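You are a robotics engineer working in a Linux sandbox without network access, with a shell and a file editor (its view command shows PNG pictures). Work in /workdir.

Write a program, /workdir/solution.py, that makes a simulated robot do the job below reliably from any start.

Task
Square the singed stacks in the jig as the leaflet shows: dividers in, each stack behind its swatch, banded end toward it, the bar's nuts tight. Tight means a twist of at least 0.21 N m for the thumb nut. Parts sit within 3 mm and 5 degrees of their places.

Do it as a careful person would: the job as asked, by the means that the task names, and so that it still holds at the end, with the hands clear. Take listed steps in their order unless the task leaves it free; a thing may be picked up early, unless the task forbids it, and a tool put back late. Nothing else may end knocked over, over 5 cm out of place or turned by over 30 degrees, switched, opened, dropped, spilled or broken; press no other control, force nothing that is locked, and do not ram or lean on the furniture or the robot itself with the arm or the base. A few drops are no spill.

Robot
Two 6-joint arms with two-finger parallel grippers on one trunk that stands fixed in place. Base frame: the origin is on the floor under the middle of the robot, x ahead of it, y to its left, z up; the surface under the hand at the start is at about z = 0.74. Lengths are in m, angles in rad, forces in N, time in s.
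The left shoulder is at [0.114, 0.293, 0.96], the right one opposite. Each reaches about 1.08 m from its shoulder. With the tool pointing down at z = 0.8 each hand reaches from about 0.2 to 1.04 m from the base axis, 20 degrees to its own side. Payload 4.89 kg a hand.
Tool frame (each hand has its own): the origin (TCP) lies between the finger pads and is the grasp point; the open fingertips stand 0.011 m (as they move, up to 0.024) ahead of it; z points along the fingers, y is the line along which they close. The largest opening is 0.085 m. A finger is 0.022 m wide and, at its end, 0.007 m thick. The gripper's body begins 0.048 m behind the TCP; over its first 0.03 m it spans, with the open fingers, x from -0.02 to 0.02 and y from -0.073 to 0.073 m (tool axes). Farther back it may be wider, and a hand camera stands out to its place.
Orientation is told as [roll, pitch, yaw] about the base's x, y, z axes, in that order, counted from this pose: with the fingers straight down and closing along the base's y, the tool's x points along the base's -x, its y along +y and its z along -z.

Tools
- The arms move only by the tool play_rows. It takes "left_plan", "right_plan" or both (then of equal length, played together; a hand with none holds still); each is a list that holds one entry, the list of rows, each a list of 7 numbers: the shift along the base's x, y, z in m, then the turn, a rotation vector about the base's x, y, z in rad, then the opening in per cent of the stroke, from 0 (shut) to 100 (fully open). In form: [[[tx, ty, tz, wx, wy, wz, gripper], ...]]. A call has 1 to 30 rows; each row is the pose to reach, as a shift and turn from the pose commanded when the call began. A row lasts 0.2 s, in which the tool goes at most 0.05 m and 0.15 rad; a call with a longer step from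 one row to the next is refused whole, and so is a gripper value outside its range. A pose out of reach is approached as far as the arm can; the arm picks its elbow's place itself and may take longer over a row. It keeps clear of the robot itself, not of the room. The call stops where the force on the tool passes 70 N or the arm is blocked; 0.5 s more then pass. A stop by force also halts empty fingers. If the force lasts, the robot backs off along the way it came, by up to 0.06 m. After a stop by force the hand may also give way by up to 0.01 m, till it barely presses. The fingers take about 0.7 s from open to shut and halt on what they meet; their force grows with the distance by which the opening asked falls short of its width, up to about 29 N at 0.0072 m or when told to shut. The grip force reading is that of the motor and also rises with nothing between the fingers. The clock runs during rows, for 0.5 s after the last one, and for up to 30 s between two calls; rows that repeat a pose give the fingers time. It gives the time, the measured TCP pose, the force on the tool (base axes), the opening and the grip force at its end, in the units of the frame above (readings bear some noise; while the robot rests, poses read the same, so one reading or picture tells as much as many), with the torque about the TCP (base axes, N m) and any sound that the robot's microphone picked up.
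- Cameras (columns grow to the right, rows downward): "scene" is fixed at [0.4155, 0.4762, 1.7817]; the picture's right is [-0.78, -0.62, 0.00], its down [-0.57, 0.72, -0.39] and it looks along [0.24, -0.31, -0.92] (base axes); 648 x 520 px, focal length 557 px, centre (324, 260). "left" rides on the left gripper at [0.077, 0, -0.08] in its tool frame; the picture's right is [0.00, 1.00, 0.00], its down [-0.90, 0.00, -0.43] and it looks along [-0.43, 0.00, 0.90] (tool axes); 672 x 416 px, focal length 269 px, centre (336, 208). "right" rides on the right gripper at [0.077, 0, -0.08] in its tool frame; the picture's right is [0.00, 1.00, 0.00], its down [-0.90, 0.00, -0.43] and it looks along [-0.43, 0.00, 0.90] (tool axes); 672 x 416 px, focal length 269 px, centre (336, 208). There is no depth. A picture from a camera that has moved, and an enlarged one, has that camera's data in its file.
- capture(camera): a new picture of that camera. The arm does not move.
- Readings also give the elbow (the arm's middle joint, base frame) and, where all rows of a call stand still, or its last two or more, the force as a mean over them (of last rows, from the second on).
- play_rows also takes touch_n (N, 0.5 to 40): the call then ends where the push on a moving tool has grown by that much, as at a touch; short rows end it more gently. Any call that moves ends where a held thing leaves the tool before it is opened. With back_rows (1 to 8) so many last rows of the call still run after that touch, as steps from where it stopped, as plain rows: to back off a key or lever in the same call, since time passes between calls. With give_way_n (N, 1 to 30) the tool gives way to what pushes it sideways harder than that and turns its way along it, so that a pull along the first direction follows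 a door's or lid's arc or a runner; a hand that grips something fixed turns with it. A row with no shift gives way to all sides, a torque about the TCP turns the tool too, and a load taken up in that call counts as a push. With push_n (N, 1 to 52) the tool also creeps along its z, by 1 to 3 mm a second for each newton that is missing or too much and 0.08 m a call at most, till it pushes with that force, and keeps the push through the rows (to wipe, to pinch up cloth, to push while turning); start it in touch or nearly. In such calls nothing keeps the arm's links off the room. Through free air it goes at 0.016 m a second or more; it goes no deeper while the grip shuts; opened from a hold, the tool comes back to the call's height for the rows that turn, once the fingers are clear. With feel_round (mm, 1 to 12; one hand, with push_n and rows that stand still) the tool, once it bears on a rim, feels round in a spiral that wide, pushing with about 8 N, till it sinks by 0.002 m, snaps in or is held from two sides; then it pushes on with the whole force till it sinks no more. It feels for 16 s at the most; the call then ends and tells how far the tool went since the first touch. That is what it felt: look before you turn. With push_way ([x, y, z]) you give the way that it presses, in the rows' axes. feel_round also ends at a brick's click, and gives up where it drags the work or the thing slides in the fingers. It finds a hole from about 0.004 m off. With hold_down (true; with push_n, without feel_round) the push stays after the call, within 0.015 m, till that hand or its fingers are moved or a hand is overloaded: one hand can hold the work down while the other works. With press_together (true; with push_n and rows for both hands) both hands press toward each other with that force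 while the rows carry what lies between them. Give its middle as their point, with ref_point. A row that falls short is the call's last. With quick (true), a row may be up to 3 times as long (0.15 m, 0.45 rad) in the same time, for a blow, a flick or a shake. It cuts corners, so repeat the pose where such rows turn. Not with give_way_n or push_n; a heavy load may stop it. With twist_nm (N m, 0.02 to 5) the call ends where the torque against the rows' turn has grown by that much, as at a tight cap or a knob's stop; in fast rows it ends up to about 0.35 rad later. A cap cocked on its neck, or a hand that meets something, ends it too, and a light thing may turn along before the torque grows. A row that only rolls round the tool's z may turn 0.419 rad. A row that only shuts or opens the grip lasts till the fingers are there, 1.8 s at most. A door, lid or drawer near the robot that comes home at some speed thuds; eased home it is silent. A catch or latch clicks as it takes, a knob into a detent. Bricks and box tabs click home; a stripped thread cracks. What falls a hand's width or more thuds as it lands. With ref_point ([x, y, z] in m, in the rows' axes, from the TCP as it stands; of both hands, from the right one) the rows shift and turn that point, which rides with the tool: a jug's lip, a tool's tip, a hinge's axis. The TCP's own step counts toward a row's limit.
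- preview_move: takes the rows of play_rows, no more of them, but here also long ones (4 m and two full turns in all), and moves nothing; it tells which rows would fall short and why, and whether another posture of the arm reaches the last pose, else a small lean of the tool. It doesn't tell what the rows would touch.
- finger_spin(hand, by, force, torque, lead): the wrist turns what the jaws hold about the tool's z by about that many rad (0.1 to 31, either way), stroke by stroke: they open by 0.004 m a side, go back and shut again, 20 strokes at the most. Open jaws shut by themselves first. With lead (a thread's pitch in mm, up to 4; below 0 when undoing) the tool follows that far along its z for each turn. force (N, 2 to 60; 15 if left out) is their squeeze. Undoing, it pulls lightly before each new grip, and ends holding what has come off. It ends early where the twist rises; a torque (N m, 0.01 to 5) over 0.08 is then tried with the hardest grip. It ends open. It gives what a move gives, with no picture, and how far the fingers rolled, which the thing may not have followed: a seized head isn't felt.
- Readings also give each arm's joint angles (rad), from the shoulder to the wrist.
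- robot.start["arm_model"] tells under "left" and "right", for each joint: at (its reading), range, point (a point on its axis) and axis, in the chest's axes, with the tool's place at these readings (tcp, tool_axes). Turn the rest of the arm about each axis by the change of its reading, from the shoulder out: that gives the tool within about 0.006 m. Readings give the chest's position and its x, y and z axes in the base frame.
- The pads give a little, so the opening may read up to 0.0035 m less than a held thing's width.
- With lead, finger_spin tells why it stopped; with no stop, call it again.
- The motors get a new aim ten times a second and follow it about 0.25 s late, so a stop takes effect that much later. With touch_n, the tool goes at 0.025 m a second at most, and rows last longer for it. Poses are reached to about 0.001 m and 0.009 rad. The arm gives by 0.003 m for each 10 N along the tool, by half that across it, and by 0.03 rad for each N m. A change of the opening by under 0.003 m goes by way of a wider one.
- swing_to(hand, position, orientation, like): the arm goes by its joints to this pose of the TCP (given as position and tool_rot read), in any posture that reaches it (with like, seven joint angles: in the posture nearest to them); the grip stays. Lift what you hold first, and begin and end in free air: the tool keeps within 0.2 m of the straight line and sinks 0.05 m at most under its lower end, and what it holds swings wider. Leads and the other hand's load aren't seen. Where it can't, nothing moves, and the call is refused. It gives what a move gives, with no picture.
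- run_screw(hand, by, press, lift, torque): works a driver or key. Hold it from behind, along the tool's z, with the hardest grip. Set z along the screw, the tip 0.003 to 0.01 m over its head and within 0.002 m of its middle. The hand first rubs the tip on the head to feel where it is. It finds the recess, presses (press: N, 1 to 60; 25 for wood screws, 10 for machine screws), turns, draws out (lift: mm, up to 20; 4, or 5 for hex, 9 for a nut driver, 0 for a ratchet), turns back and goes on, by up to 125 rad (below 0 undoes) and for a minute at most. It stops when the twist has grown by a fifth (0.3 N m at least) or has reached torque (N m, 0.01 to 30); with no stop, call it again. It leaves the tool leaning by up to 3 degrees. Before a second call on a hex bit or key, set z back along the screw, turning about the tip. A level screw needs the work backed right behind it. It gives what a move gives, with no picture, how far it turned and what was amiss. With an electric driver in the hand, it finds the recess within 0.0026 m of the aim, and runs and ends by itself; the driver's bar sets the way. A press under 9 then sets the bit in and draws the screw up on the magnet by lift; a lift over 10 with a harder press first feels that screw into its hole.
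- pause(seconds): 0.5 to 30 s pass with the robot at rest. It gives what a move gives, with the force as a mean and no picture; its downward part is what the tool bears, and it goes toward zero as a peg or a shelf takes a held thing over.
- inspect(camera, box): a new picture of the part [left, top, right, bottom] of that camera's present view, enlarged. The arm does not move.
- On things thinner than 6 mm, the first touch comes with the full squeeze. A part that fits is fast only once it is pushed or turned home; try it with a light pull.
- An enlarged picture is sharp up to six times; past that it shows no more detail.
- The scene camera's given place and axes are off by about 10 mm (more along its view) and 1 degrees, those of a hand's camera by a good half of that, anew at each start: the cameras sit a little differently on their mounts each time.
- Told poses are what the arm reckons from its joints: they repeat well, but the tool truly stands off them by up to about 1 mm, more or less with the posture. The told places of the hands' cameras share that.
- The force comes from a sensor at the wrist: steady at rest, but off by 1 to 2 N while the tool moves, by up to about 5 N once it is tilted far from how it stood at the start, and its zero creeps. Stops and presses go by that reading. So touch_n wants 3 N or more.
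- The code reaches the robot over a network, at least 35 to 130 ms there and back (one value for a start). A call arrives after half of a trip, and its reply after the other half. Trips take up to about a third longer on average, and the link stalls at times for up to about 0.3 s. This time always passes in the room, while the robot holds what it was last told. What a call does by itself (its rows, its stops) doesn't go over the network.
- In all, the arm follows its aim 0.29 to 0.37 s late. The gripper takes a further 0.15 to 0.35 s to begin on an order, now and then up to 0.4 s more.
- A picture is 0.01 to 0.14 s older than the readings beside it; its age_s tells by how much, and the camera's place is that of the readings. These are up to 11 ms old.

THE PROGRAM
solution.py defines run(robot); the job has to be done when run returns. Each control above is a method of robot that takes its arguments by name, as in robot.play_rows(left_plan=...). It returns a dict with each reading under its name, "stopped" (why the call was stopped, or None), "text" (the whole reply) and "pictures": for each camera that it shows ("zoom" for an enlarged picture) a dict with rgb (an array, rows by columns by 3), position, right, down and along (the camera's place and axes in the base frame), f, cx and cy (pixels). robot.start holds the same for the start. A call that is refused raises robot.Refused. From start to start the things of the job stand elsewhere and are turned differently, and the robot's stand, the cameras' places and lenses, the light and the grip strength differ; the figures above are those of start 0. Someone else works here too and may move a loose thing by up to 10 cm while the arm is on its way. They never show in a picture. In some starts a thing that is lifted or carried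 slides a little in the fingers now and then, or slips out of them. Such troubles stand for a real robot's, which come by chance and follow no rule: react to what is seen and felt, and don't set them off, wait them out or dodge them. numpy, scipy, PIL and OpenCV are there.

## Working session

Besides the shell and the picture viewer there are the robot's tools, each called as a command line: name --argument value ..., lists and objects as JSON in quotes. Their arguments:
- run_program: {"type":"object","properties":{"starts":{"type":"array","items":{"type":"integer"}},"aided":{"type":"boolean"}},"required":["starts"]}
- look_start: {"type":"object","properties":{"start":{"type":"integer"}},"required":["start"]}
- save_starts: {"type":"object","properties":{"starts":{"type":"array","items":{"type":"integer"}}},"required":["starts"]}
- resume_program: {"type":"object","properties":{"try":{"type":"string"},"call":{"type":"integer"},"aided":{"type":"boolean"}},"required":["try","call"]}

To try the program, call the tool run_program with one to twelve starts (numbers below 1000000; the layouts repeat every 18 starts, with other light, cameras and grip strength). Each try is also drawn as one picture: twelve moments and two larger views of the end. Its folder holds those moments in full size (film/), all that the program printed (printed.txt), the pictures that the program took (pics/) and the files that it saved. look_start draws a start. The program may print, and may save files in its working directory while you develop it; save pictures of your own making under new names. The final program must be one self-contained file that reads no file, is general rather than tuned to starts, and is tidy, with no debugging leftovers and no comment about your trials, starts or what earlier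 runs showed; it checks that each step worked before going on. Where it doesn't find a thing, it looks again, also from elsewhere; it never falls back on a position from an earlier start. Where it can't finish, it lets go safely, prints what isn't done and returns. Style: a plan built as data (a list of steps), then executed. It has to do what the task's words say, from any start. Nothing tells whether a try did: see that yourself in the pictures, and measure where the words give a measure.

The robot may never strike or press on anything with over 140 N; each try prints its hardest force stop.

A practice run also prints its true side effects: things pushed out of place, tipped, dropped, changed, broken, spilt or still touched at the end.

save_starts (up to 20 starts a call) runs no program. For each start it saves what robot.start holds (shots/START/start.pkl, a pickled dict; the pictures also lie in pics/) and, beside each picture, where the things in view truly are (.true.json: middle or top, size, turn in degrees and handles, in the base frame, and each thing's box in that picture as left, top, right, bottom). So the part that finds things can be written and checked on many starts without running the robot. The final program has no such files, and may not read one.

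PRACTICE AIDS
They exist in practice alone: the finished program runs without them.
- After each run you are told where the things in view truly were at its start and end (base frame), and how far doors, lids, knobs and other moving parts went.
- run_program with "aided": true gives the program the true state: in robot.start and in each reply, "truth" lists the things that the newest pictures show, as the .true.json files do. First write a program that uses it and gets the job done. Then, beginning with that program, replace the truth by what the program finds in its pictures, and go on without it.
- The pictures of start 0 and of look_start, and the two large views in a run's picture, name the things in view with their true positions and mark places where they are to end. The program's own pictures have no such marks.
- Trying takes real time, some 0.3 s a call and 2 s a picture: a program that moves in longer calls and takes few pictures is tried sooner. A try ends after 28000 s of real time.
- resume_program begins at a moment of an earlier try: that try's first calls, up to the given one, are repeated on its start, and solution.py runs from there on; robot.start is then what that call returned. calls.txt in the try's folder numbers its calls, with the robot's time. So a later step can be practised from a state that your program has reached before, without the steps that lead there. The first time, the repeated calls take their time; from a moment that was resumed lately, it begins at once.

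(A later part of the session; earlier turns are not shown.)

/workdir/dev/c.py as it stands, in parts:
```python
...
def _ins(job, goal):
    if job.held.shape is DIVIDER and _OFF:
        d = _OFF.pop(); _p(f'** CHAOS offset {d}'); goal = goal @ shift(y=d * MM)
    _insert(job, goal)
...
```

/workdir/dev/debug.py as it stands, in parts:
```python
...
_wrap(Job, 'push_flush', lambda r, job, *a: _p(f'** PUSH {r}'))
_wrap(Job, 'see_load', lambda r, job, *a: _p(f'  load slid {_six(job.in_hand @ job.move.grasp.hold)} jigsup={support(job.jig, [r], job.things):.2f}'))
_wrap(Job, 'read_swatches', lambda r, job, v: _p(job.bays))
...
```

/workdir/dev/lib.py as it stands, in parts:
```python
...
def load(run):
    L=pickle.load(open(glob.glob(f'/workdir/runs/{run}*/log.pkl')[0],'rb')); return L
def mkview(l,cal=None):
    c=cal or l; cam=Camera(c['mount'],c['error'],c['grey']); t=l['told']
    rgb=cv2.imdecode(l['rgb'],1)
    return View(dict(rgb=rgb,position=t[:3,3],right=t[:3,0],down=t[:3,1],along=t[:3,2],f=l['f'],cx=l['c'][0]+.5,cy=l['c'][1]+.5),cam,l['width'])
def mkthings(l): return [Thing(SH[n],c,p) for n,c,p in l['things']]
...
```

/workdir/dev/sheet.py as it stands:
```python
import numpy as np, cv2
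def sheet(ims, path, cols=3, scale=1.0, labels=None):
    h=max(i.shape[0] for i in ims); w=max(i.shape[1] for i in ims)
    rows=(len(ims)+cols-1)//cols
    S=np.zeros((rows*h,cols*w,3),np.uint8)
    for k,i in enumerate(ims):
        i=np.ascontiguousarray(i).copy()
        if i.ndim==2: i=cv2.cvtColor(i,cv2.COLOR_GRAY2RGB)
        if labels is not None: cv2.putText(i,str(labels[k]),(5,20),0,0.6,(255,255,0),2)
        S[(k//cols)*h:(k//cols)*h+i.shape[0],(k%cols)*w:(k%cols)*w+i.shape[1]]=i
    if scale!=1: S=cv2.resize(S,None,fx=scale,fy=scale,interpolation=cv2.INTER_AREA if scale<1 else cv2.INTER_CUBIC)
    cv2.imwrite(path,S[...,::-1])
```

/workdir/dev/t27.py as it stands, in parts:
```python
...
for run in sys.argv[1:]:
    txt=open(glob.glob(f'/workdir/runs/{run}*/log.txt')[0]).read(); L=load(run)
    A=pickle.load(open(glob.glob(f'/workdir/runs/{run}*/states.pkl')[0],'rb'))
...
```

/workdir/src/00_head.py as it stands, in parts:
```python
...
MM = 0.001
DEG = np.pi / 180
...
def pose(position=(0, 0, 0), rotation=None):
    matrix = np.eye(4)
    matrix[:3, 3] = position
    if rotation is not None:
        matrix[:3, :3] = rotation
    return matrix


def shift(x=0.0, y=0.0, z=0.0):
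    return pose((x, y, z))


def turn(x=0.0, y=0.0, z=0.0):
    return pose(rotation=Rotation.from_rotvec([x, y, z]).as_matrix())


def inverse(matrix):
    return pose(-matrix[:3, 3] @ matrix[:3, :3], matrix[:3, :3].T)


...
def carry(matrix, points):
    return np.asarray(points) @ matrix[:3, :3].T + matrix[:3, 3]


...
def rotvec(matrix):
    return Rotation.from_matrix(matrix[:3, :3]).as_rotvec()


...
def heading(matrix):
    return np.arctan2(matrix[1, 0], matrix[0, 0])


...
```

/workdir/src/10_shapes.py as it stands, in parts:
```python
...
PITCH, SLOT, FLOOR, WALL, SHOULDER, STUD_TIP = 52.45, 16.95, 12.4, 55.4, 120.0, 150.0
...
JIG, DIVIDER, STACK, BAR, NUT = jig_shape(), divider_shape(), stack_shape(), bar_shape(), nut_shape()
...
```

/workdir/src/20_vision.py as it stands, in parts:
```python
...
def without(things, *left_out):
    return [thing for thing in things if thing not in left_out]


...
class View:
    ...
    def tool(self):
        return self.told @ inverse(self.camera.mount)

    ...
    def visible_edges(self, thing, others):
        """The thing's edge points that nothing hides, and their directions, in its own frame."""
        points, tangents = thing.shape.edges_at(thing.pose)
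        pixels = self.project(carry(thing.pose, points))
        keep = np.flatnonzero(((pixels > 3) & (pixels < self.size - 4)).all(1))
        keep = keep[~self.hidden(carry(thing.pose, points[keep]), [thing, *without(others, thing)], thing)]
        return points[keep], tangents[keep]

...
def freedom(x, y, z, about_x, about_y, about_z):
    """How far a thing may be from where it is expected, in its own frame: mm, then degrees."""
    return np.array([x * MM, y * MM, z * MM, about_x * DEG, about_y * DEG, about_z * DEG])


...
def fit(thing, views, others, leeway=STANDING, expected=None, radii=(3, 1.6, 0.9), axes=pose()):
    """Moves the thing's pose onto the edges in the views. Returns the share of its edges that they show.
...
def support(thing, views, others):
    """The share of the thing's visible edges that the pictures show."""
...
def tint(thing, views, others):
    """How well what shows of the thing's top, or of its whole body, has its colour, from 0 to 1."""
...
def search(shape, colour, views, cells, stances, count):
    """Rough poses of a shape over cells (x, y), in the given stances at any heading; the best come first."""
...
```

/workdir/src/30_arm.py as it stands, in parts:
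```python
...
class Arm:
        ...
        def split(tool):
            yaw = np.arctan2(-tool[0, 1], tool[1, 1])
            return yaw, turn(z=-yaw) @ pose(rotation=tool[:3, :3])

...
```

```bash
cd /workdir/dev; cat > t33.py <<'E'
from lib import *
import re
rows=[]
for run in sys.argv[2:]:
    txt=open(glob.glob(f'/workdir/runs/{run}*/log.txt')[0]).read().split('\n'); L=load(run); last=None; chaos=0
    for i,l in enumerate(txt):
        if 'MOVE' in l: last=None; chaos=0; final=l.strip().endswith('seat')
        if 'CHAOS offset' in l: chaos=float(l.split()[-1])
        if 'load slid' in l: last=int(re.search(r'v\[(\d+)\]',txt[i-1])[1])
        if 'misfit' in l and last is not None and final:
            m=np.array(l[l.index('[')+1:l.index(']')].split(),float); m[1]-=chaos
            v=mkview(L[last]); th=mkthings(L[last]); k=L[last]['held']; t=th[k]; t.pose=v.tool@L[last+1]['in_hand']; jig=th[0]
            c=replace(jig); o=without(th,jig); s0=support(c,[v],o); n=len(v.visible_edges(c,o)[0])
            s=fit(c,[v],o,freedom(2,2,2,0.3,0.3,0.3)); ti=tint(c,[v],o)
            rel=inverse(jig.pose)@t.pose; seat=shift(*rel[:2,3],{DIVIDER:FLOOR,STACK:FLOOR,BAR:SHOULDER,NUT:SHOULDER+14}[t.shape]*MM)@turn(z=heading(rel))
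            d=(carry(inverse(jig.pose@seat)@c.pose@seat,t.shape.middle)-t.shape.middle)*1e3; r=rotvec(inverse(jig.pose)@c.pose)/DEG
            rows.append((run,t.shape.name,n,s0,s,ti,*d,*r,*m[:3])); last=None
pickle.dump(rows,open(sys.argv[1],'wb'))
E
python3 t33.py ../tmp/r1.pkl 023_start41 023_start42 023_start43 023_start44 023_start45 023_start46 018_start19 018_start30 018_start31 & python3 t33.py ../tmp/r2.pkl 025_start1/ 025_start5 025_start9 025_start13 020_start23 020_start24 018_start32 016_start25 016_start27 016_start28 016_start33 2>&1 | tail -3; wait
```

```text
    txt=open(glob.glob(f'/workdir/runs/{run}*/log.txt')[0]).read().split('\n'); L=load(run); last=None; chaos=0
             ~~~~~~~~~~~~~~~~~~~~~~~~~~~~~~~~~~~~~~~~~~^^^
IndexError: list index out of range
```

```bash
cd /workdir && wc -l src/*.py && cat src/50_job.py
```

```text
   126 src/00_head.py
   260 src/10_shapes.py
   500 src/20_vision.py
   149 src/25_hunt.py
   122 src/30_arm.py
   253 src/40_plan.py
    80 src/45_route.py
   631 src/50_job.py
  2121 total
# --------------------------------------------------------------------- job

PARTS = [(DIVIDER, "red")] * 3 + [(STACK, colour) for colour in ("blue", "brown", "black", "grey")] \
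    + [(NUT, "brass")] * 2 + [(BAR, "steel")]
LOOK_Z = 1.06
PARKED = shift(0.34, -0.38, 1.15) @ POINTING_DOWN
# Distance and bearing (degrees) from the shoulder.
LOOKOUTS = [(0.52, -5), (0.76, 5), (0.74, -22), (0.58, -52), (0.55, -32)]
MORE_LOOKOUTS = [(0.66, -58), (0.4, -40), (0.66, -38), (0.79, -8), (0.65, 22)]
# Yaw, pitch and roll in degrees.
SIDES = [(-135, 10, 0), (-80, -20, 0), (-45, 25, 0), (0, 0, 22), (45, -15, 0), (120, 15, 0)]
# How far over its seat a thing meets the first thing that guides it in.
MOUTHS = {DIVIDER: (WALL - FLOOR) * MM, STACK: DIVIDER.high[2], BAR: (STUD_TIP - SHOULDER) * MM,
          NUT: (STUD_TIP - SHOULDER) * MM - BAR.high[2]}
# Where to aim in one try after another: mm across and along the seat.
AIMS = {DIVIDER: [(0, 0), (0, 0), (1, 0), (-1, 0)], STACK: [(0, 0), (0, 0), (1.5, 0), (-1.5, 0)], NUT: [(0, 0)] * 3,
        BAR: [(0, 0), (0, 0), (0, 2.5), (0, -2.5), (0, 5), (0, -5)]}
# How far a divider may jut out of the jig at one look after another.
JUT_LIMITS = np.array([1.8, 1.8, 2.3, 2.9]) * MM
THREAD_PITCH_MM, TIGHT_NM = 1.25, 0.3


class Job:
    """What is known of the table, and the steps of the work."""

    def __init__(self, robot):
        self.robot = robot
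        self.arm, self.idle = Arm(robot, "left"), Arm(robot, "right")
        self.camera = Camera(inverse(self.arm.pose) @ camera_pose(robot.start["pictures"]["left"]))
        self.mounts, self.first_pictures = [], {}
        self.things, self.snags, self.bays = [], [], {}
        self.jig = self.outline = self.ground = None
        self.move = self.held = self.in_hand = self.origin = None

    @property
    def table(self):
        return self.jig.pose[2, 3]

    @property
    def parts(self):
        return [thing for thing in self.things if thing.shape in MOUTHS]

    def handled(self, thing):
        """Whether this is the thing that the hand went for last."""
        return self.move is not None and thing is self.move.thing

    def obstacles(self, *left_out):
        """The things, the seated ones right in their seats, with some more room in front of the leaflet."""
        things = [thing if thing.seat is None else replace(thing, pose=self.jig.pose @ thing.seat)
                  for thing in without(self.things, *left_out)]
        return things + [replace(thing, pose=thing.pose @ shift(side, -15 * MM))
                         for thing in things if thing.shape is LEAFLET for side in (-15 * MM, 15 * MM)]

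    # ---- moving and looking

    def load_points(self):
        """Points on the load, in the tool's frame, allowing for some tilt in the fingers."""
        return carry_each(nudges(about_y=[-3 * DEG, 3 * DEG]) @ self.in_hand, self.held.shape.skin).reshape(-1, 3)

    def clear_heights(self, route):
        """For each tool pose, the TCP's height at which the arm and its load clear everything.

        A load is carried low. The empty hand keeps above any standing part, wherever that may be.
        """
        if not self.things:
            return np.full(len(route), LOOK_Z)
        terrain = Terrain(self.obstacles(self.held), self.table + (GUIDES if self.held else BOARD + STACK.high[2]))
        body = hand_points(*(5 * round(opening / 0.005) for opening in (self.arm.width, max(self.arm.opening, 0.015))))
        if self.held:
            body = np.vstack([body, self.load_points()])
        joints = [(self.arm.posture(tool)[2][:, None] + JOINT_BALL).reshape(-1, 3) for tool in route]
        return np.array([tool[2, 3] + terrain.shortfall(np.vstack([carry(tool, body), balls]), 14)
                         for tool, balls in zip(route, joints)])

    def travel(self, goal):
        """Goes straight up, across over whatever stands between, and straight down to a tool pose."""
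        start, pace = self.arm.pose, 2 if self.held else 4
        if self.held and np.linalg.norm((goal - start)[:2, 3]) > 0.04:
            terrain = Terrain(self.obstacles(self.held), self.table + GUIDES)
            route = Detour(self.arm, start, goal, self.load_points(), terrain, self.outline, self.table).route()
        else:
            route = [start] + self.arm.route(start, goal, 0.21)
        heights = maximum_filter1d(self.clear_heights(route), 2 * pace + 1)
        heights = arch(np.maximum(heights, [tool[2, 3] for tool in route]))
        steps = np.arange(len(route))
        heights = (heights - 24 * MM / pace * np.abs(steps[:, None] - steps)).max(1)
        across = [self.arm.within_reach(raised(route[step], heights[step])) for step in [*steps[:-1:pace], -1]]
        up, down = self.arm.route(start, across[0], pace / 4), self.arm.route(across[-1], goal, pace / 4)
        self.arm.follow(up + across + down)

    def look(self, zoom=1.0):
        if zoom == 1:
            picture = self.robot.capture(camera="left")["pictures"]["left"]
        else:
            centre = np.array([self.robot.start["pictures"]["left"][name] for name in ("cx", "cy")])
            box = np.r_[centre - centre / zoom, centre + centre / zoom].round().astype(int).tolist()
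            picture = self.robot.inspect(camera="left", box=box)["pictures"]["zoom"]
        return View(picture, self.camera, self.arm.width)

    def look_at(self, target, yaw, pitch=10 * DEG, roll=0.0, height=LOOK_Z, zoom=1.0):
        """Takes a picture centred on a point, leaning outward as far as the arm's reach asks."""
        outward = unit(np.cross(target - self.arm.base, UP))
        for lean in np.arange(0, 60, 5) * DEG:
            tool = turn(*(outward * lean)) @ turn(z=yaw) @ turn(x=roll) @ turn(y=pitch) @ POINTING_DOWN
            _, _, sightline, eye = (tool @ self.camera.mount)[:3].T
            tool[:3, 3] = target - eye + sightline * (height + eye[2] - target[2]) / min(sightline[2], -0.3)
            if self.arm.reaches(tool, 0.02):
                self.travel(tool)
                break
        return self.look(zoom)

    def look_closely(self, thing):
        """Views of a thing from three sides."""
        bearing = np.arctan2(*(thing.middle - self.arm.base)[1::-1])
        return [self.look_at(thing.middle, bearing + side, pitch, zoom=1.5)
                for side, pitch in ((-1.6, 0), (0, 0.2), (1.6, 0))]

    def look_round(self, lookouts):
        views = []
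        for distance, bearing in lookouts:
            self.travel(shift(*self.arm.base[:2], 1.15) @ turn(z=bearing * DEG) @ shift(x=distance) @ POINTING_DOWN)
            view = self.look()
            view.earlier = self.first_pictures.get((distance, bearing))
            self.first_pictures.setdefault((distance, bearing), view.rgb)
            self.mounts.append(untwist(inverse(self.camera.mount) @ inverse(self.arm.pose) @ view.told))
            views.append(view)
        return views

    def cells(self, centre=None, radius=1.1):
        """Places on the table to search: round a centre, or all within the arm's reach."""
        cells = block(span(radius, 7 * MM), span(radius, 7 * MM))
        cells = cells[np.linalg.norm(cells, axis=1) < radius] + (self.arm.base if centre is None else centre)[:2]
        return cells[cells[:, 0] > 0.2]

    # ---- finding things at the start

    def survey(self):
        """Clears the idle arm away, finds the jig, calibrates the camera on it, and finds the parts."""
        if self.outline:
            return
        self.things, self.mounts, self.camera.error = [], [], pose()
        self.idle.move(raised(self.idle.pose, PARKED[2, 3]))
        self.idle.move(PARKED)
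        views = self.look_round(LOOKOUTS)
        self.camera.mount = self.camera.mount @ twist(np.mean(self.mounts, 0))
        self.camera.grey = grey_of(views)
        close_views = self.find_jig(views) or self.find_jig(self.look_round(MORE_LOOKOUTS))
        if not close_views:
            raise Setback("the jig is not to be seen")
        self.read_swatches(close_views)
        seen = self.note_leaflet(views + close_views)
        missing = self.find_parts(PARTS, views, self.cells(self.jig.middle, 0.56))
        if missing or not seen:
            views += self.look_round(MORE_LOOKOUTS)
            self.note_leaflet(views + close_views)
            for shape, colour in self.find_parts(missing, views, self.cells()):
                raise Setback(f"a {colour} {shape.name} is not to be seen")
        self.outline = ConvexHull(np.vstack([thing.corners for thing in self.things])[:, :2])

    def find_jig(self, views):
        """Finds the jig and calibrates the camera on it. Returns the close views taken, if that worked."""
        stances = [shift(z=TABLE_Z + rise) for rise in span(15 * MM, 15 * MM)]
        guesses = [(sight(Thing(JIG, "wooden", place @ turn(z=angle)), view, 15 * MM), view) for view in views
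                   for place in search(JIG, "wooden", [view], self.cells(), stances, 1) for angle in (0, np.pi)]
        if not guesses:
            return None
        (jig, _), _ = max(guesses, key=lambda guess: guess[0][1] * len(guess[1].visible_edges(guess[0][0], [])[0]))
        target = np.r_[jig.pose[:2, 3], TABLE_Z + 0.04]
        close_views = [self.look_at(target, *np.multiply(side, DEG), zoom=1.5) for side in SIDES]
        results = []
        for angle in (0, np.pi):
            self.camera.error = pose()
            guess = Thing(JIG, "wooden", shift(*target[:2], TABLE_Z) @ turn(z=heading(jig.pose) + angle))
            results.append((np.median(calibrate(guess, close_views + views)), guess, self.camera.error))
        share, self.jig, self.camera.error = max(results, key=lambda result: result[0])
        if share < 0.6:
            self.camera.error = pose()
            return None
        self.things.append(self.jig)
        return close_views

    def read_swatches(self, views):
        """Tells from the swatches' colours which stack belongs in which bay."""
        def match(colour, bay):
            spots = carry(self.jig.pose, block(bay + span(9, 3), [-97], [WALL + 0.2]) * MM)
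            marks = [view.likeness(colour)[rows[shown], columns[shown]] for view in views
                     for rows, columns, shown in [view.lookup(view.project(spots))]]
            return np.concatenate(marks).mean()

        colours = [colour for shape, colour in PARTS if shape is STACK]
        matches = {(colour, bay): match(colour, bay) for colour in colours for bay in BAYS}
        order = max(itertools.permutations(colours), key=lambda order: sum(matches[pair] for pair in zip(order, BAYS)))
        self.bays = dict(zip(order, BAYS))

    def note_leaflet(self, views):
        """Notes where the leaflet stands, so as to keep clear of it. Tells whether the views show it."""
        others = [thing for thing in self.things if thing.shape is not LEAFLET]
        if leaflet := find_leaflet(views, self.jig, others):
            self.things = others + [leaflet]
        return leaflet is not None

    def find_parts(self, wanted, views, cells):
        """Adds the wanted things that the views show; returns those that they do not."""
        missing, candidates = [], {}
        for shape, colour in wanted:
            if (shape, colour) not in candidates:
                stances = [shift(z=self.table + rise) for rise in (0, BOARD)]
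                candidates[shape, colour] = detect(shape, colour, views, cells, self.things, stances)
            found = [thing for sureness, thing in candidates[shape, colour]
                     if sureness > SURE and thing not in self.things and not overlaps(thing, self.things)]
            self.things += found[:1]
            missing += [] if found else [(shape, colour)]
        return missing

    # ---- finding things again after a setback

    def take_stock(self):
        """Looks over the whole table and finds what is not where it was. What stays hidden is sought in its turn."""
        def doubtful(thing):
            least = SURE if thing.seat is None else SURE / 2
            return self.handled(thing) or certainty(thing, views, self.things) < least

        views = self.look_round(LOOKOUTS)
        views += self.follow_jig(views)
        self.note_leaflet(views)
        lost = sorted(filter(doubtful, self.parts), key=lambda thing: thing.seat is not None)
        for lookouts, radius in (([], 0.3), (MORE_LOOKOUTS, 0.7)):
            views += self.look_round(lookouts if lost else [])
            for thing in list(lost):
                others = [other for other in without(self.things, thing) if other not in lost or other.seat is not None]
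                if not doubtful(thing) or self.find_again(thing, views, others, radius):
                    lost.remove(thing)
        for thing in lost:
            if thing.seat is None and self.handled(thing):
                raise Setback(f"the {thing} is not to be found on the table")
        self.ground = Ground(views, self.things, self.outline, self.table)

    def follow_jig(self, views):
        """Finds where the jig and all that is seated in it are now. Returns the close views taken."""
        jig, before = self.jig, self.jig.pose
        finds = [(certainty(jig, views, self.things), jig)]
        if finds[0][0] < SURE:
            nearby = detect(JIG, jig.colour, views, self.cells(jig.middle, 0.16), [], [shift(z=self.table)])
            finds += [find for find in nearby if abs(heading(inverse(before) @ find[1].pose)) < 1]
        copy = Thing(JIG, jig.colour, max(finds, key=lambda find: find[0])[1].pose)
        close_views = self.look_closely(copy)
        for _ in range(2):
            for thing in [jig] + [part for part in self.parts if part.seat is not None]:
                thing.pose = copy.pose @ inverse(before) @ thing.pose
            before = copy.pose
            fit(copy, close_views, without(self.things, jig))
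        return close_views

    def find_again(self, thing, views, known, radius):
        """Hunts for a thing, and notes whether it is in a seat. Tells whether it was found."""
        finds = Hunt(thing, views, known, self.table).run(self.cells(thing.middle, radius), thing.pose)
        if not finds:
            return False
        guess, close_views = finds[0][1], self.look_closely(finds[0][1])
        finds = Hunt(guess, close_views, known, self.table).run(self.cells(guess.middle, 0.12), guess.pose)
        if not finds or finds[0][0] < SURE:
            return False
        thing.pose, was_seated, thing.seat = finds[0][1].pose, thing.seat is not None, None
        for seat in self.seats(thing):
            distance, angle = self.misfit(thing, seat)
            if distance < 4.5 * MM and angle < 4 * DEG:
                if was_seated or (thing.shape is not NUT and self.sits(thing, seat, close_views)
< truncated lines 278-340 >
...turn(z=side * DEG) @ POINTING_DOWN)
            over = shift(*outward * stroke + 0.03 * UP) @ flush
            hand = carry_each(np.array([flush, shift(z=-0.03) @ over]), hand_points(0)).reshape(-1, 3)
            if self.arm.reaches(shift(z=0.06) @ over) and terrain.margin(hand) > 1:
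                self.arm.grip(0)
                self.travel(over)
                blocked = self.arm.feel(-UP, [(0.03, 5 * MM)], touch=6)
                blocked = blocked or self.arm.feel(-outward, [(stroke, 2 * MM)], touch=8)
                self.arm.move(over, stride=0.2)
                self.let_go()
                return not blocked
        return False

    # ---- planning

    def planner(self, thing, *left_out):
        return Planner(self.arm, thing, self.obstacles(thing, *left_out) + self.snags, self.table, self.ground)

    def plan(self, thing, seats):
        """The next move toward seating a thing: its own, or that of a loose thing that is in its way."""
        seats, core = self.jig.pose @ np.array(seats), carry(thing.pose, thing.shape.core)
        loose = [other for other in without(self.parts, thing) if other.seat is None]
        loose.sort(key=lambda other: other.shape.solids.distance(carry(inverse(other.pose), core)).min())
        for other in loose:
            if Terrain([other]).shortfall(core, 0) > 0 and (move := self.planner(other).move_aside()):
                return move
        if move := self.planner(thing).first_move(thing.pose, seats):
            return move
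        if self.snags:
            self.snags = []
            return self.plan(thing, inverse(self.jig.pose) @ seats)
        for count in (1, 2, 3):
            for blockers in itertools.combinations(loose[:3], count):
                if self.planner(thing, *blockers).first_move(thing.pose, seats):
                    for other in blockers:
                        if move := self.planner(other).move_aside():
                            return move
        raise Setback(f"there is no room to take the {thing}")

    # ---- taking and setting down

    def refit(self, thing, views, leeway):
        """Refits a thing that should be where it was. Tells whether the views show it there."""
        known = thing.pose
        if fit(thing, views, self.things, leeway) * tint(thing, views, self.things) > SURE:
            return True
        thing.pose = known
        return False

    def grasp(self, move):
        """Looks at a thing from close by and shuts the fingers on it. False if the look calls for a new plan."""
        self.move, thing, believed = move, move.thing, move.thing.pose
        tool, opening = believed @ move.grasp.hold, move.grasp.width + PLAY_TO_TAKE
        if upright(believed):
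            self.arm.opening = self.arm.STROKE
            hover = raised(tool, max(*self.clear_heights([tool]), thing.corners[:, 2].max() + 0.06))
        else:
            self.arm.opening = opening
            hover = tool @ shift(z=-STAND_OFF)
        self.travel(hover)
        view, way = self.look(), tool[:3, 3] - hover[:3, 3]
        if not self.refit(thing, [view], STANDING if upright(believed) else freedom(2, 2, 2, 1, 1, 1)):
            raise Setback(f"the {thing} is not where it was")
        if thing.distance_from(believed) > 4 * MM:
            return False
        hover, self.arm.opening = shift(*-way) @ thing.pose @ move.grasp.hold, opening
        self.arm.move(hover, start=view.tool)
        self.arm.grip(opening)
        if self.arm.feel(unit(way), [(np.linalg.norm(way), 5 * MM)], touch=6):
            tips = [shift(0, side * (opening / 2 + 4 * MM), finger_reach(opening)) for side in (-1, 1)]
            self.snags += [Thing(SNAG, "", self.arm.pose @ tip) for tip in tips]
            self.arm.move(hover, stride=0.5)
            raise Setback(f"the fingers met something on their way to the {thing}")
        self.arm.grip(0)
        self.held, self.in_hand, self.origin, self.snags = thing, inverse(move.grasp.hold), thing.pose, []
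        if not self.holds():
            self.let_go()
            raise Setback(f"the fingers did not close on the {thing} as they should")
        return True

    def holds(self):
        return self.held is not None and -5 * MM < self.arm.width - self.move.grasp.width < 3 * MM

    def check_grip(self):
        if not self.holds():
            raise Setback(f"the {self.held} has slipped from the fingers")

    def lift(self):
        low, rise = self.arm.pose, 35 * MM
        if self.arm.reaches(shift(z=rise) @ low) and self.arm.feel(UP, [(rise, 5 * MM)], touch=12) and self.holds():
            self.arm.move(low, stride=0.1)
            self.let_go()
            raise Setback(f"the {self.move.thing} is caught on something")
        self.check_grip()

    def see_load(self):
        """Measures in one picture how the load sits in the fingers. Returns that view."""
        self.check_grip()
        view, thing, axes = self.look(), self.held, inverse(self.in_hand)
        thing.pose = expected = view.tool @ self.in_hand
        skew = 0.3 if abs(axes[0, 1]) > 0.9 or thing.shape is NUT else 2
        leeway = freedom(5, 1, 5, skew, 0.3 if thing.shape is NUT else 3, skew)
        share = fit(thing, [view], self.things, leeway, radii=(1.6, 0.9, 0.6), axes=axes)
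        highest = carry(view.tool @ inverse(self.move.grasp.hold), thing.shape.middle)[2] + 8 * MM
        for least, step, count in ((0.8, 6, 1), (0.6, 4, 8)):
            if share < least:
                steps = span(count * step, step)
                starts = view.tool @ nudges(x=steps * MM, z=steps * MM, about_y=steps * 0.85 * DEG) @ self.in_hand
                starts = starts[carry_each(starts, thing.shape.middle[None])[:, 0, 2] < highest]
                if count > 1:
                    scores = rate(thing, starts, view, view.visible_edges(thing, self.things), 4 * MM)
                    starts = starts[np.argsort(-scores)[:12]]
                thing.pose = expected
                share = best_fit(thing, [view], self.things, starts, freedom(15, 1, 15, skew, 10, skew), axes)
        if share < 0.45:
            raise Setback(f"the {thing} is not seen in the fingers")
        self.in_hand = inverse(view.tool) @ thing.pose
        return view

    def line_up(self, goal, rise):
        """Brings the load to rest straight over a goal. Returns the last view of it."""
        over = shift(z=rise) @ goal
        for _ in range(6):
            view = self.see_load()
            miss, tool = self.held.distance_from(over), over @ inverse(self.in_hand)
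            grasp = replace(self.move.grasp, hold=inverse(self.in_hand))
            if miss < 10 * MM:
                self.arm.move(tool, start=view.tool, stride=0.3)
            elif self.planner(self.held).room_cost(goal, grasp, 0) < np.inf:
                self.travel(tool)
            else:
                raise Setback(f"the {self.held} has slid too far in the fingers")
            if miss < 2 * MM:
                return view
        raise Setback(f"the {self.held} keeps sliding in the fingers")

    def height_over(self, goal):
        return (self.arm.pose @ self.in_hand)[2, 3] - goal[2, 3]

    def let_go(self):
        """Opens the fingers a little, draws them clear and opens them fully."""
        thing, had = self.held, self.holds()
        self.arm.grip(max(self.arm.width, self.move.grasp.width if had else 0) + PLAY_TO_LEAVE)
        if thing:
            thing.pose, self.held = self.arm.pose @ self.in_hand, None
        if had and not upright(thing.pose):
            self.arm.move(self.arm.within_reach(self.arm.pose @ shift(z=-STAND_OFF)), stride=0.15)
        here = self.arm.pose
        height = max(*self.clear_heights([here]), here[2, 3] + 0.03)
        self.arm.move(self.arm.within_reach(raised(here, height)), stride=0.4)
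        self.arm.grip(self.arm.STROKE)

    def set_down(self, goal):
        """Stands the load on whatever is to bear it at the goal, and lets go."""
        self.line_up(goal, 25 * MM)
        landed = self.arm.feel(-UP, [(20 * MM, 4 * MM), (10 * MM, 0.7 * MM)], touch=4)
        self.check_grip()
        if not landed or self.height_over(goal) > 5 * MM:
            raise Setback(f"the {self.held} finds no footing")
        self.let_go()

    def insert(self, goal):
        """Lowers the load into its seat, or a nut onto the start of its thread."""
        shape, mouth = self.held.shape, MOUTHS[self.held.shape]
        for offset in AIMS[shape]:
            view = self.line_up(goal @ shift(*np.multiply(offset, MM)), mouth + (5 if shape is NUT else 8) * MM)
            if support(self.jig, [view], self.things) < 0.4:
                raise Setback("the jig is not where it was")
            home = mouth - 3 * MM if shape is NUT else 5 * MM
            if shape is NUT:
                if self.in_hand[2, 2] > -np.cos(4 * DEG) or np.hypot(*carry(self.in_hand, NUT.middle)[:2]) > 3 * MM:
                    raise Setback(f"the {self.held} sits askew in the fingers")
                self.arm.feel(-UP, [(mouth + 2 * MM, 0.7 * MM)], touch=4)
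                if self.holds() and self.height_over(goal) > home:
                    self.arm.play([[0] * 6] * 2, push_n=8, feel_round=3)
            else:
                self.arm.feel(-UP, [(16 * MM, 2 * MM), (mouth - 11 * MM, 5 * MM), (6 * MM, 1 * MM)], touch=7)
            self.check_grip()
            if self.height_over(goal) < home:
                return
        raise Setback(f"the {self.held} does not go into its place")

    def tighten(self):
        """Runs the held nut down its stud until the twist has risen to the torque asked for."""
        nut, self.held = self.held, None
        for _ in range(6):
            stopped = self.arm.call("finger_spin", hand="left", by=31, lead=THREAD_PITCH_MM, torque=TIGHT_NM)
            nut.pose = self.arm.pose @ self.in_hand
            if stopped and "torque" in stopped:
                return
        raise Setback(f"the {nut} does not come tight")

    # ---- the steps of the plan

    def carry_out(self, move, on_stud):
        thing, seat = move.thing, inverse(self.jig.pose) @ move.goal
        if not self.grasp(move):
            return
        if not on_stud:
            self.lift()
            (self.insert if move.final else self.set_down)(move.goal)
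        if move.final:
            if thing.shape is NUT:
                self.tighten()
            self.let_go()
            yaw = np.arctan2(-self.arm.pose[0, 1], self.arm.pose[1, 1])
            self.check_seat(thing, seat, [self.look(), self.look_at(thing.middle, yaw, height=1.02)])
        elif fit_resting(thing, self.look_closely(thing), self.things, self.table) < SURE:
            raise Setback(f"the {thing} did not stay where it was put")

    def studs_under(self, thing):
        """The seats on whose stud a nut sits already."""
        offsets = [(seat, (inverse(self.jig.pose @ seat) @ thing.pose)[:3, 3]) for seat in self.seats(thing)]
        return [seat for seat, (x, y, z) in offsets
                if thing.shape is NUT and np.hypot(x, y) < 4 * MM and -4 * MM < z < MOUTHS[NUT] - 3 * MM]

    def fit_parts(self, shape, colour):
        """Seats every part of a kind: first one that has been handled already, else the farthest."""
        for _ in range(20):
            waiting = [thing for thing in self.parts
                       if (thing.shape, thing.colour) == (shape, colour) and thing.seat is None]
            if not waiting:
                return
            thing = max(waiting, key=lambda part: (self.handled(part), np.linalg.norm(part.middle - self.arm.base)))
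            studs = self.studs_under(thing)
            move = self.plan(thing, studs or self.seats(thing))
            self.carry_out(move, bool(studs) and move.final)
        raise GiveUp(f"the {colour} {shape.name} does not get to its place")

    def square_up(self):
        """Makes sure that the stacks have not dragged a divider along."""
        views = self.look_closely(self.jig)
        self.refit(self.jig, views, STANDING)
        for divider in [thing for thing in self.parts if thing.shape is DIVIDER]:
            if self.sits(divider, divider.seat, views) and abs(self.jut(divider, divider.seat)) > JUT_LIMITS[0]:
                self.check_seat(divider, divider.seat, views)
            divider.pose = self.jig.pose @ divider.seat

    def put_back(self):
        """Stands the load where it was taken; if that fails by sight, then from high above and by feel."""
        with contextlib.suppress(Setback, self.robot.Refused):
            self.lift()
            return self.set_down(self.origin)
        if self.held and self.arm.width > 5 * MM:
            tool = self.origin @ self.move.grasp.hold
            if np.linalg.norm((tool - self.arm.pose)[:2, 3]) > 0.03:
                height = self.table + STUD_TIP * MM + np.linalg.norm(self.load_points(), axis=1).max() + 0.02
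                for stop in (self.arm.pose, tool):
                    self.arm.move(self.arm.within_reach(raised(stop, height)), stride=0.4)
            self.arm.feel(-UP, [(self.arm.pose[2, 3] - self.table, 5 * MM)], touch=4)

    def stand_clear(self):
        """Puts any load back and lifts the open hand away."""
        self.arm.grip(self.arm.opening)
        if self.held and self.arm.width > 5 * MM:
            self.put_back()
        self.let_go()
        self.arm.move(self.arm.within_reach(raised(self.arm.pose, LOOK_Z)))

    def recover(self):
        self.stand_clear()
        if self.outline:
            self.take_stock()


PLAN = [
    ("look over the table", Job.survey),
    ("dividers into their slots", Job.fit_parts, DIVIDER, "red"),
    ("blue stack behind its swatch", Job.fit_parts, STACK, "blue"),
    ("black stack behind its swatch", Job.fit_parts, STACK, "black"),
    ("brown stack behind its swatch", Job.fit_parts, STACK, "brown"),
    ("grey stack behind its swatch", Job.fit_parts, STACK, "grey"),
    ("dividers flush", Job.square_up),
    ("clamp bar onto the studs", Job.fit_parts, BAR, "steel"),
    ("thumb nuts tight", Job.fit_parts, NUT, "brass"),
    ("hands clear", Job.stand_clear),
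]
ATTEMPTS = 16


def run(robot):
    """Works through the plan. After a setback it takes stock and starts over; steps that still hold pass at once."""
    job, left = Job(robot), PLAN
    troubles = Setback, GiveUp, robot.Refused, ValueError, QhullError, cv2.error
    for attempt in range(ATTEMPTS):
        try:
            if attempt:
                job.recover()
            left = PLAN
            while left:
                _, step, *arguments = left[0]
                step(job, *arguments)
                left = left[1:]
            print("All steps are done.")
            return
        except troubles as trouble:
            print(f"{left[0][0]}: {trouble}")
            if isinstance(trouble, GiveUp):
                break
    with contextlib.suppress(*troubles):
        job.stand_clear()
    print("Not done: " + "; ".join(name for name, *_ in left[:-1]))
```

```bash
cd /workdir && cat dev/t33.py && ls tmp/*.pkl && ls runs | tail -40
```

```text
from lib import *
import re
rows=[]
for run in sys.argv[2:]:
    txt=open(glob.glob(f'/workdir/runs/{run}*/log.txt')[0]).read().split('\n'); L=load(run); last=None; chaos=0
    for i,l in enumerate(txt):
        if 'MOVE' in l: last=None; chaos=0; final=l.strip().endswith('seat')
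        if 'CHAOS offset' in l: chaos=float(l.split()[-1])
        if 'load slid' in l: last=int(re.search(r'v\[(\d+)\]',txt[i-1])[1])
        if 'misfit' in l and last is not None and final:
            m=np.array(l[l.index('[')+1:l.index(']')].split(),float); m[1]-=chaos
            v=mkview(L[last]); th=mkthings(L[last]); k=L[last]['held']; t=th[k]; t.pose=v.tool@L[last+1]['in_hand']; jig=th[0]
            c=replace(jig); o=without(th,jig); s0=support(c,[v],o); n=len(v.visible_edges(c,o)[0])
            s=fit(c,[v],o,freedom(2,2,2,0.3,0.3,0.3)); ti=tint(c,[v],o)
            rel=inverse(jig.pose)@t.pose; seat=shift(*rel[:2,3],{DIVIDER:FLOOR,STACK:FLOOR,BAR:SHOULDER,NUT:SHOULDER+14}[t.shape]*MM)@turn(z=heading(rel))
            d=(carry(inverse(jig.pose@seat)@c.pose@seat,t.shape.middle)-t.shape.middle)*1e3; r=rotvec(inverse(jig.pose)@c.pose)/DEG
            rows.append((run,t.shape.name,n,s0,s,ti,*d,*r,*m[:3])); last=None
pickle.dump(rows,open(sys.argv[1],'wb'))
tmp/026_start48.pkl
tmp/026_start50.pkl
tmp/cal0.pkl
tmp/cal10.pkl
tmp/cal14.pkl
tmp/cal15.pkl
tmp/cal16.pkl
tmp/cal4.pkl
tmp/cal7.pkl
tmp/cal8.pkl
tmp/r1.pkl
016_start27
016_start28
016_start29
016_start30
016_start31
016_start32
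016_start33
016_start34
016_start35
016_start39
017_start0
017_start3
017_start4
017_start7
018_start19
018_start23
018_start24
018_start30
018_start31
018_start32
020_start23
020_start24
022_start24
023_start41
023_start42
023_start43
023_start44
023_start45
023_start46
024_start46
025_start1
025_start13
025_start5
025_start9
026_start47
026_start48
026_start49
026_start50
026_start51
026_start52
```

```bash
cd /workdir && sed -n 272,345p src/50_job.py
```

```text
    # ---- seats

    def seats(self, thing):
        """The free poses, in the jig's frame, in which a thing may end."""
        if thing.shape is STACK:
            return [shift(self.bays[thing.colour] * MM, 0, FLOOR * MM)]
        if thing.shape is BAR:
            return [shift(0, STUDS[0][1] * MM, SHOULDER * MM) @ turn(z=side * np.pi / 2) for side in (-1, 1)]
        if thing.shape is DIVIDER:
            seats = [shift(x * MM, 0, FLOOR * MM) @ turn(z=angle) for x in SLOTS for angle in (0, np.pi)]
        else:
            seats = [shift(x * MM, y * MM, SHOULDER * MM + BAR.high[2]) @ turn(z=angle * DEG)
                     for x, y in STUDS for angle in range(0, 360, 30)]
        taken = [other.seat[:3, 3] for other in self.parts if other.shape is thing.shape and other.seat is not None]
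        return [seat for seat in seats if not any(np.allclose(seat[:3, 3], place) for place in taken)]

    def misfit(self, thing, seat):
        """How far a thing is from a seat, in m and in rad."""
        error = inverse(self.jig.pose @ seat) @ thing.pose
        angle = np.arccos(min(error[2, 2], 1)) if thing.shape is NUT else np.linalg.norm(rotvec(error))
        return np.linalg.norm(carry(error, thing.shape.middle) - thing.shape.middle), angle

    def sits(self, thing, seat, views):
        """Measures whether a thing sits in a seat. A divider may be anywhere along its slot."""
        thing.pose, sliding = self.jig.pose @ seat, thing.shape is DIVIDER
        rises = [0, 5 * MM] if thing.seat is None else [0]
        starts = thing.pose @ nudges(y=span((25 if sliding else 5) * MM, 5 * MM), z=rises)
        share = best_fit(thing, views, self.things, starts, freedom(3, 10, 3, 1.5, 1, 1))
        distance, angle = self.misfit(thing, seat @ shift(y=sliding * self.jut(thing, seat)))
        return share > SURE and distance < 2.8 * MM and angle < 3 * DEG

    def jut(self, thing, seat):
        """How far a thing is from a seat lengthwise."""
        return carry(inverse(self.jig.pose @ seat), thing.middle)[1] - thing.shape.middle[1]

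    def check_seat(self, thing, seat, views):
        """Makes sure that a thing sits in its seat: in doubt it looks from three sides, and pushes a divider flush."""
        for doubts, limit in enumerate(JUT_LIMITS):
            if doubts:
                views = self.look_closely(thing)
            self.refit(self.jig, views, STANDING)
            if self.sits(thing, seat, views):
                if thing.shape is not DIVIDER or abs(self.jut(thing, seat)) < limit:
                    thing.seat = seat
                    return
                if doubts and not self.push_flush(thing, seat):
                    break
            elif doubts:
                break
        raise Setback(f"the {thing} does not sit as it should")

    def push_flush(self, divider, seat):
        """Pushes a divider that juts out back in, with the side of the shut fingers. Tells whether it could."""
        jut = self.jut(divider, seat)
        corner = self.jig.pose @ seat @ turn(z=(jut < 0) * np.pi) @ shift(0, *DIVIDER.high[1:])
        stroke, outward, terrain = abs(jut) + 5 * MM, corner[:3, 1], Terrain(without(self.things, divider))
        for lean, side in itertools.product((0, 15, 30), (90, -90)):
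            flush = (corner @ turn(x=lean * DEG) @ shift(0, 11 * MM, finger_reach(0) - 12 * MM)
                     @ turn(z=side * DEG) @ POINTING_DOWN)
            over = shift(*outward * stroke + 0.03 * UP) @ flush
            hand = carry_each(np.array([flush, shift(z=-0.03) @ over]), hand_points(0)).reshape(-1, 3)
            if self.arm.reaches(shift(z=0.06) @ over) and terrain.margin(hand) > 1:
                self.arm.grip(0)
                self.travel(over)
                blocked = self.arm.feel(-UP, [(0.03, 5 * MM)], touch=6)
                blocked = blocked or self.arm.feel(-outward, [(stroke, 2 * MM)], touch=8)
                self.arm.move(over, stride=0.2)
                self.let_go()
                return not blocked
        return False

    # ---- planning

    def planner(self, thing, *left_out):
```

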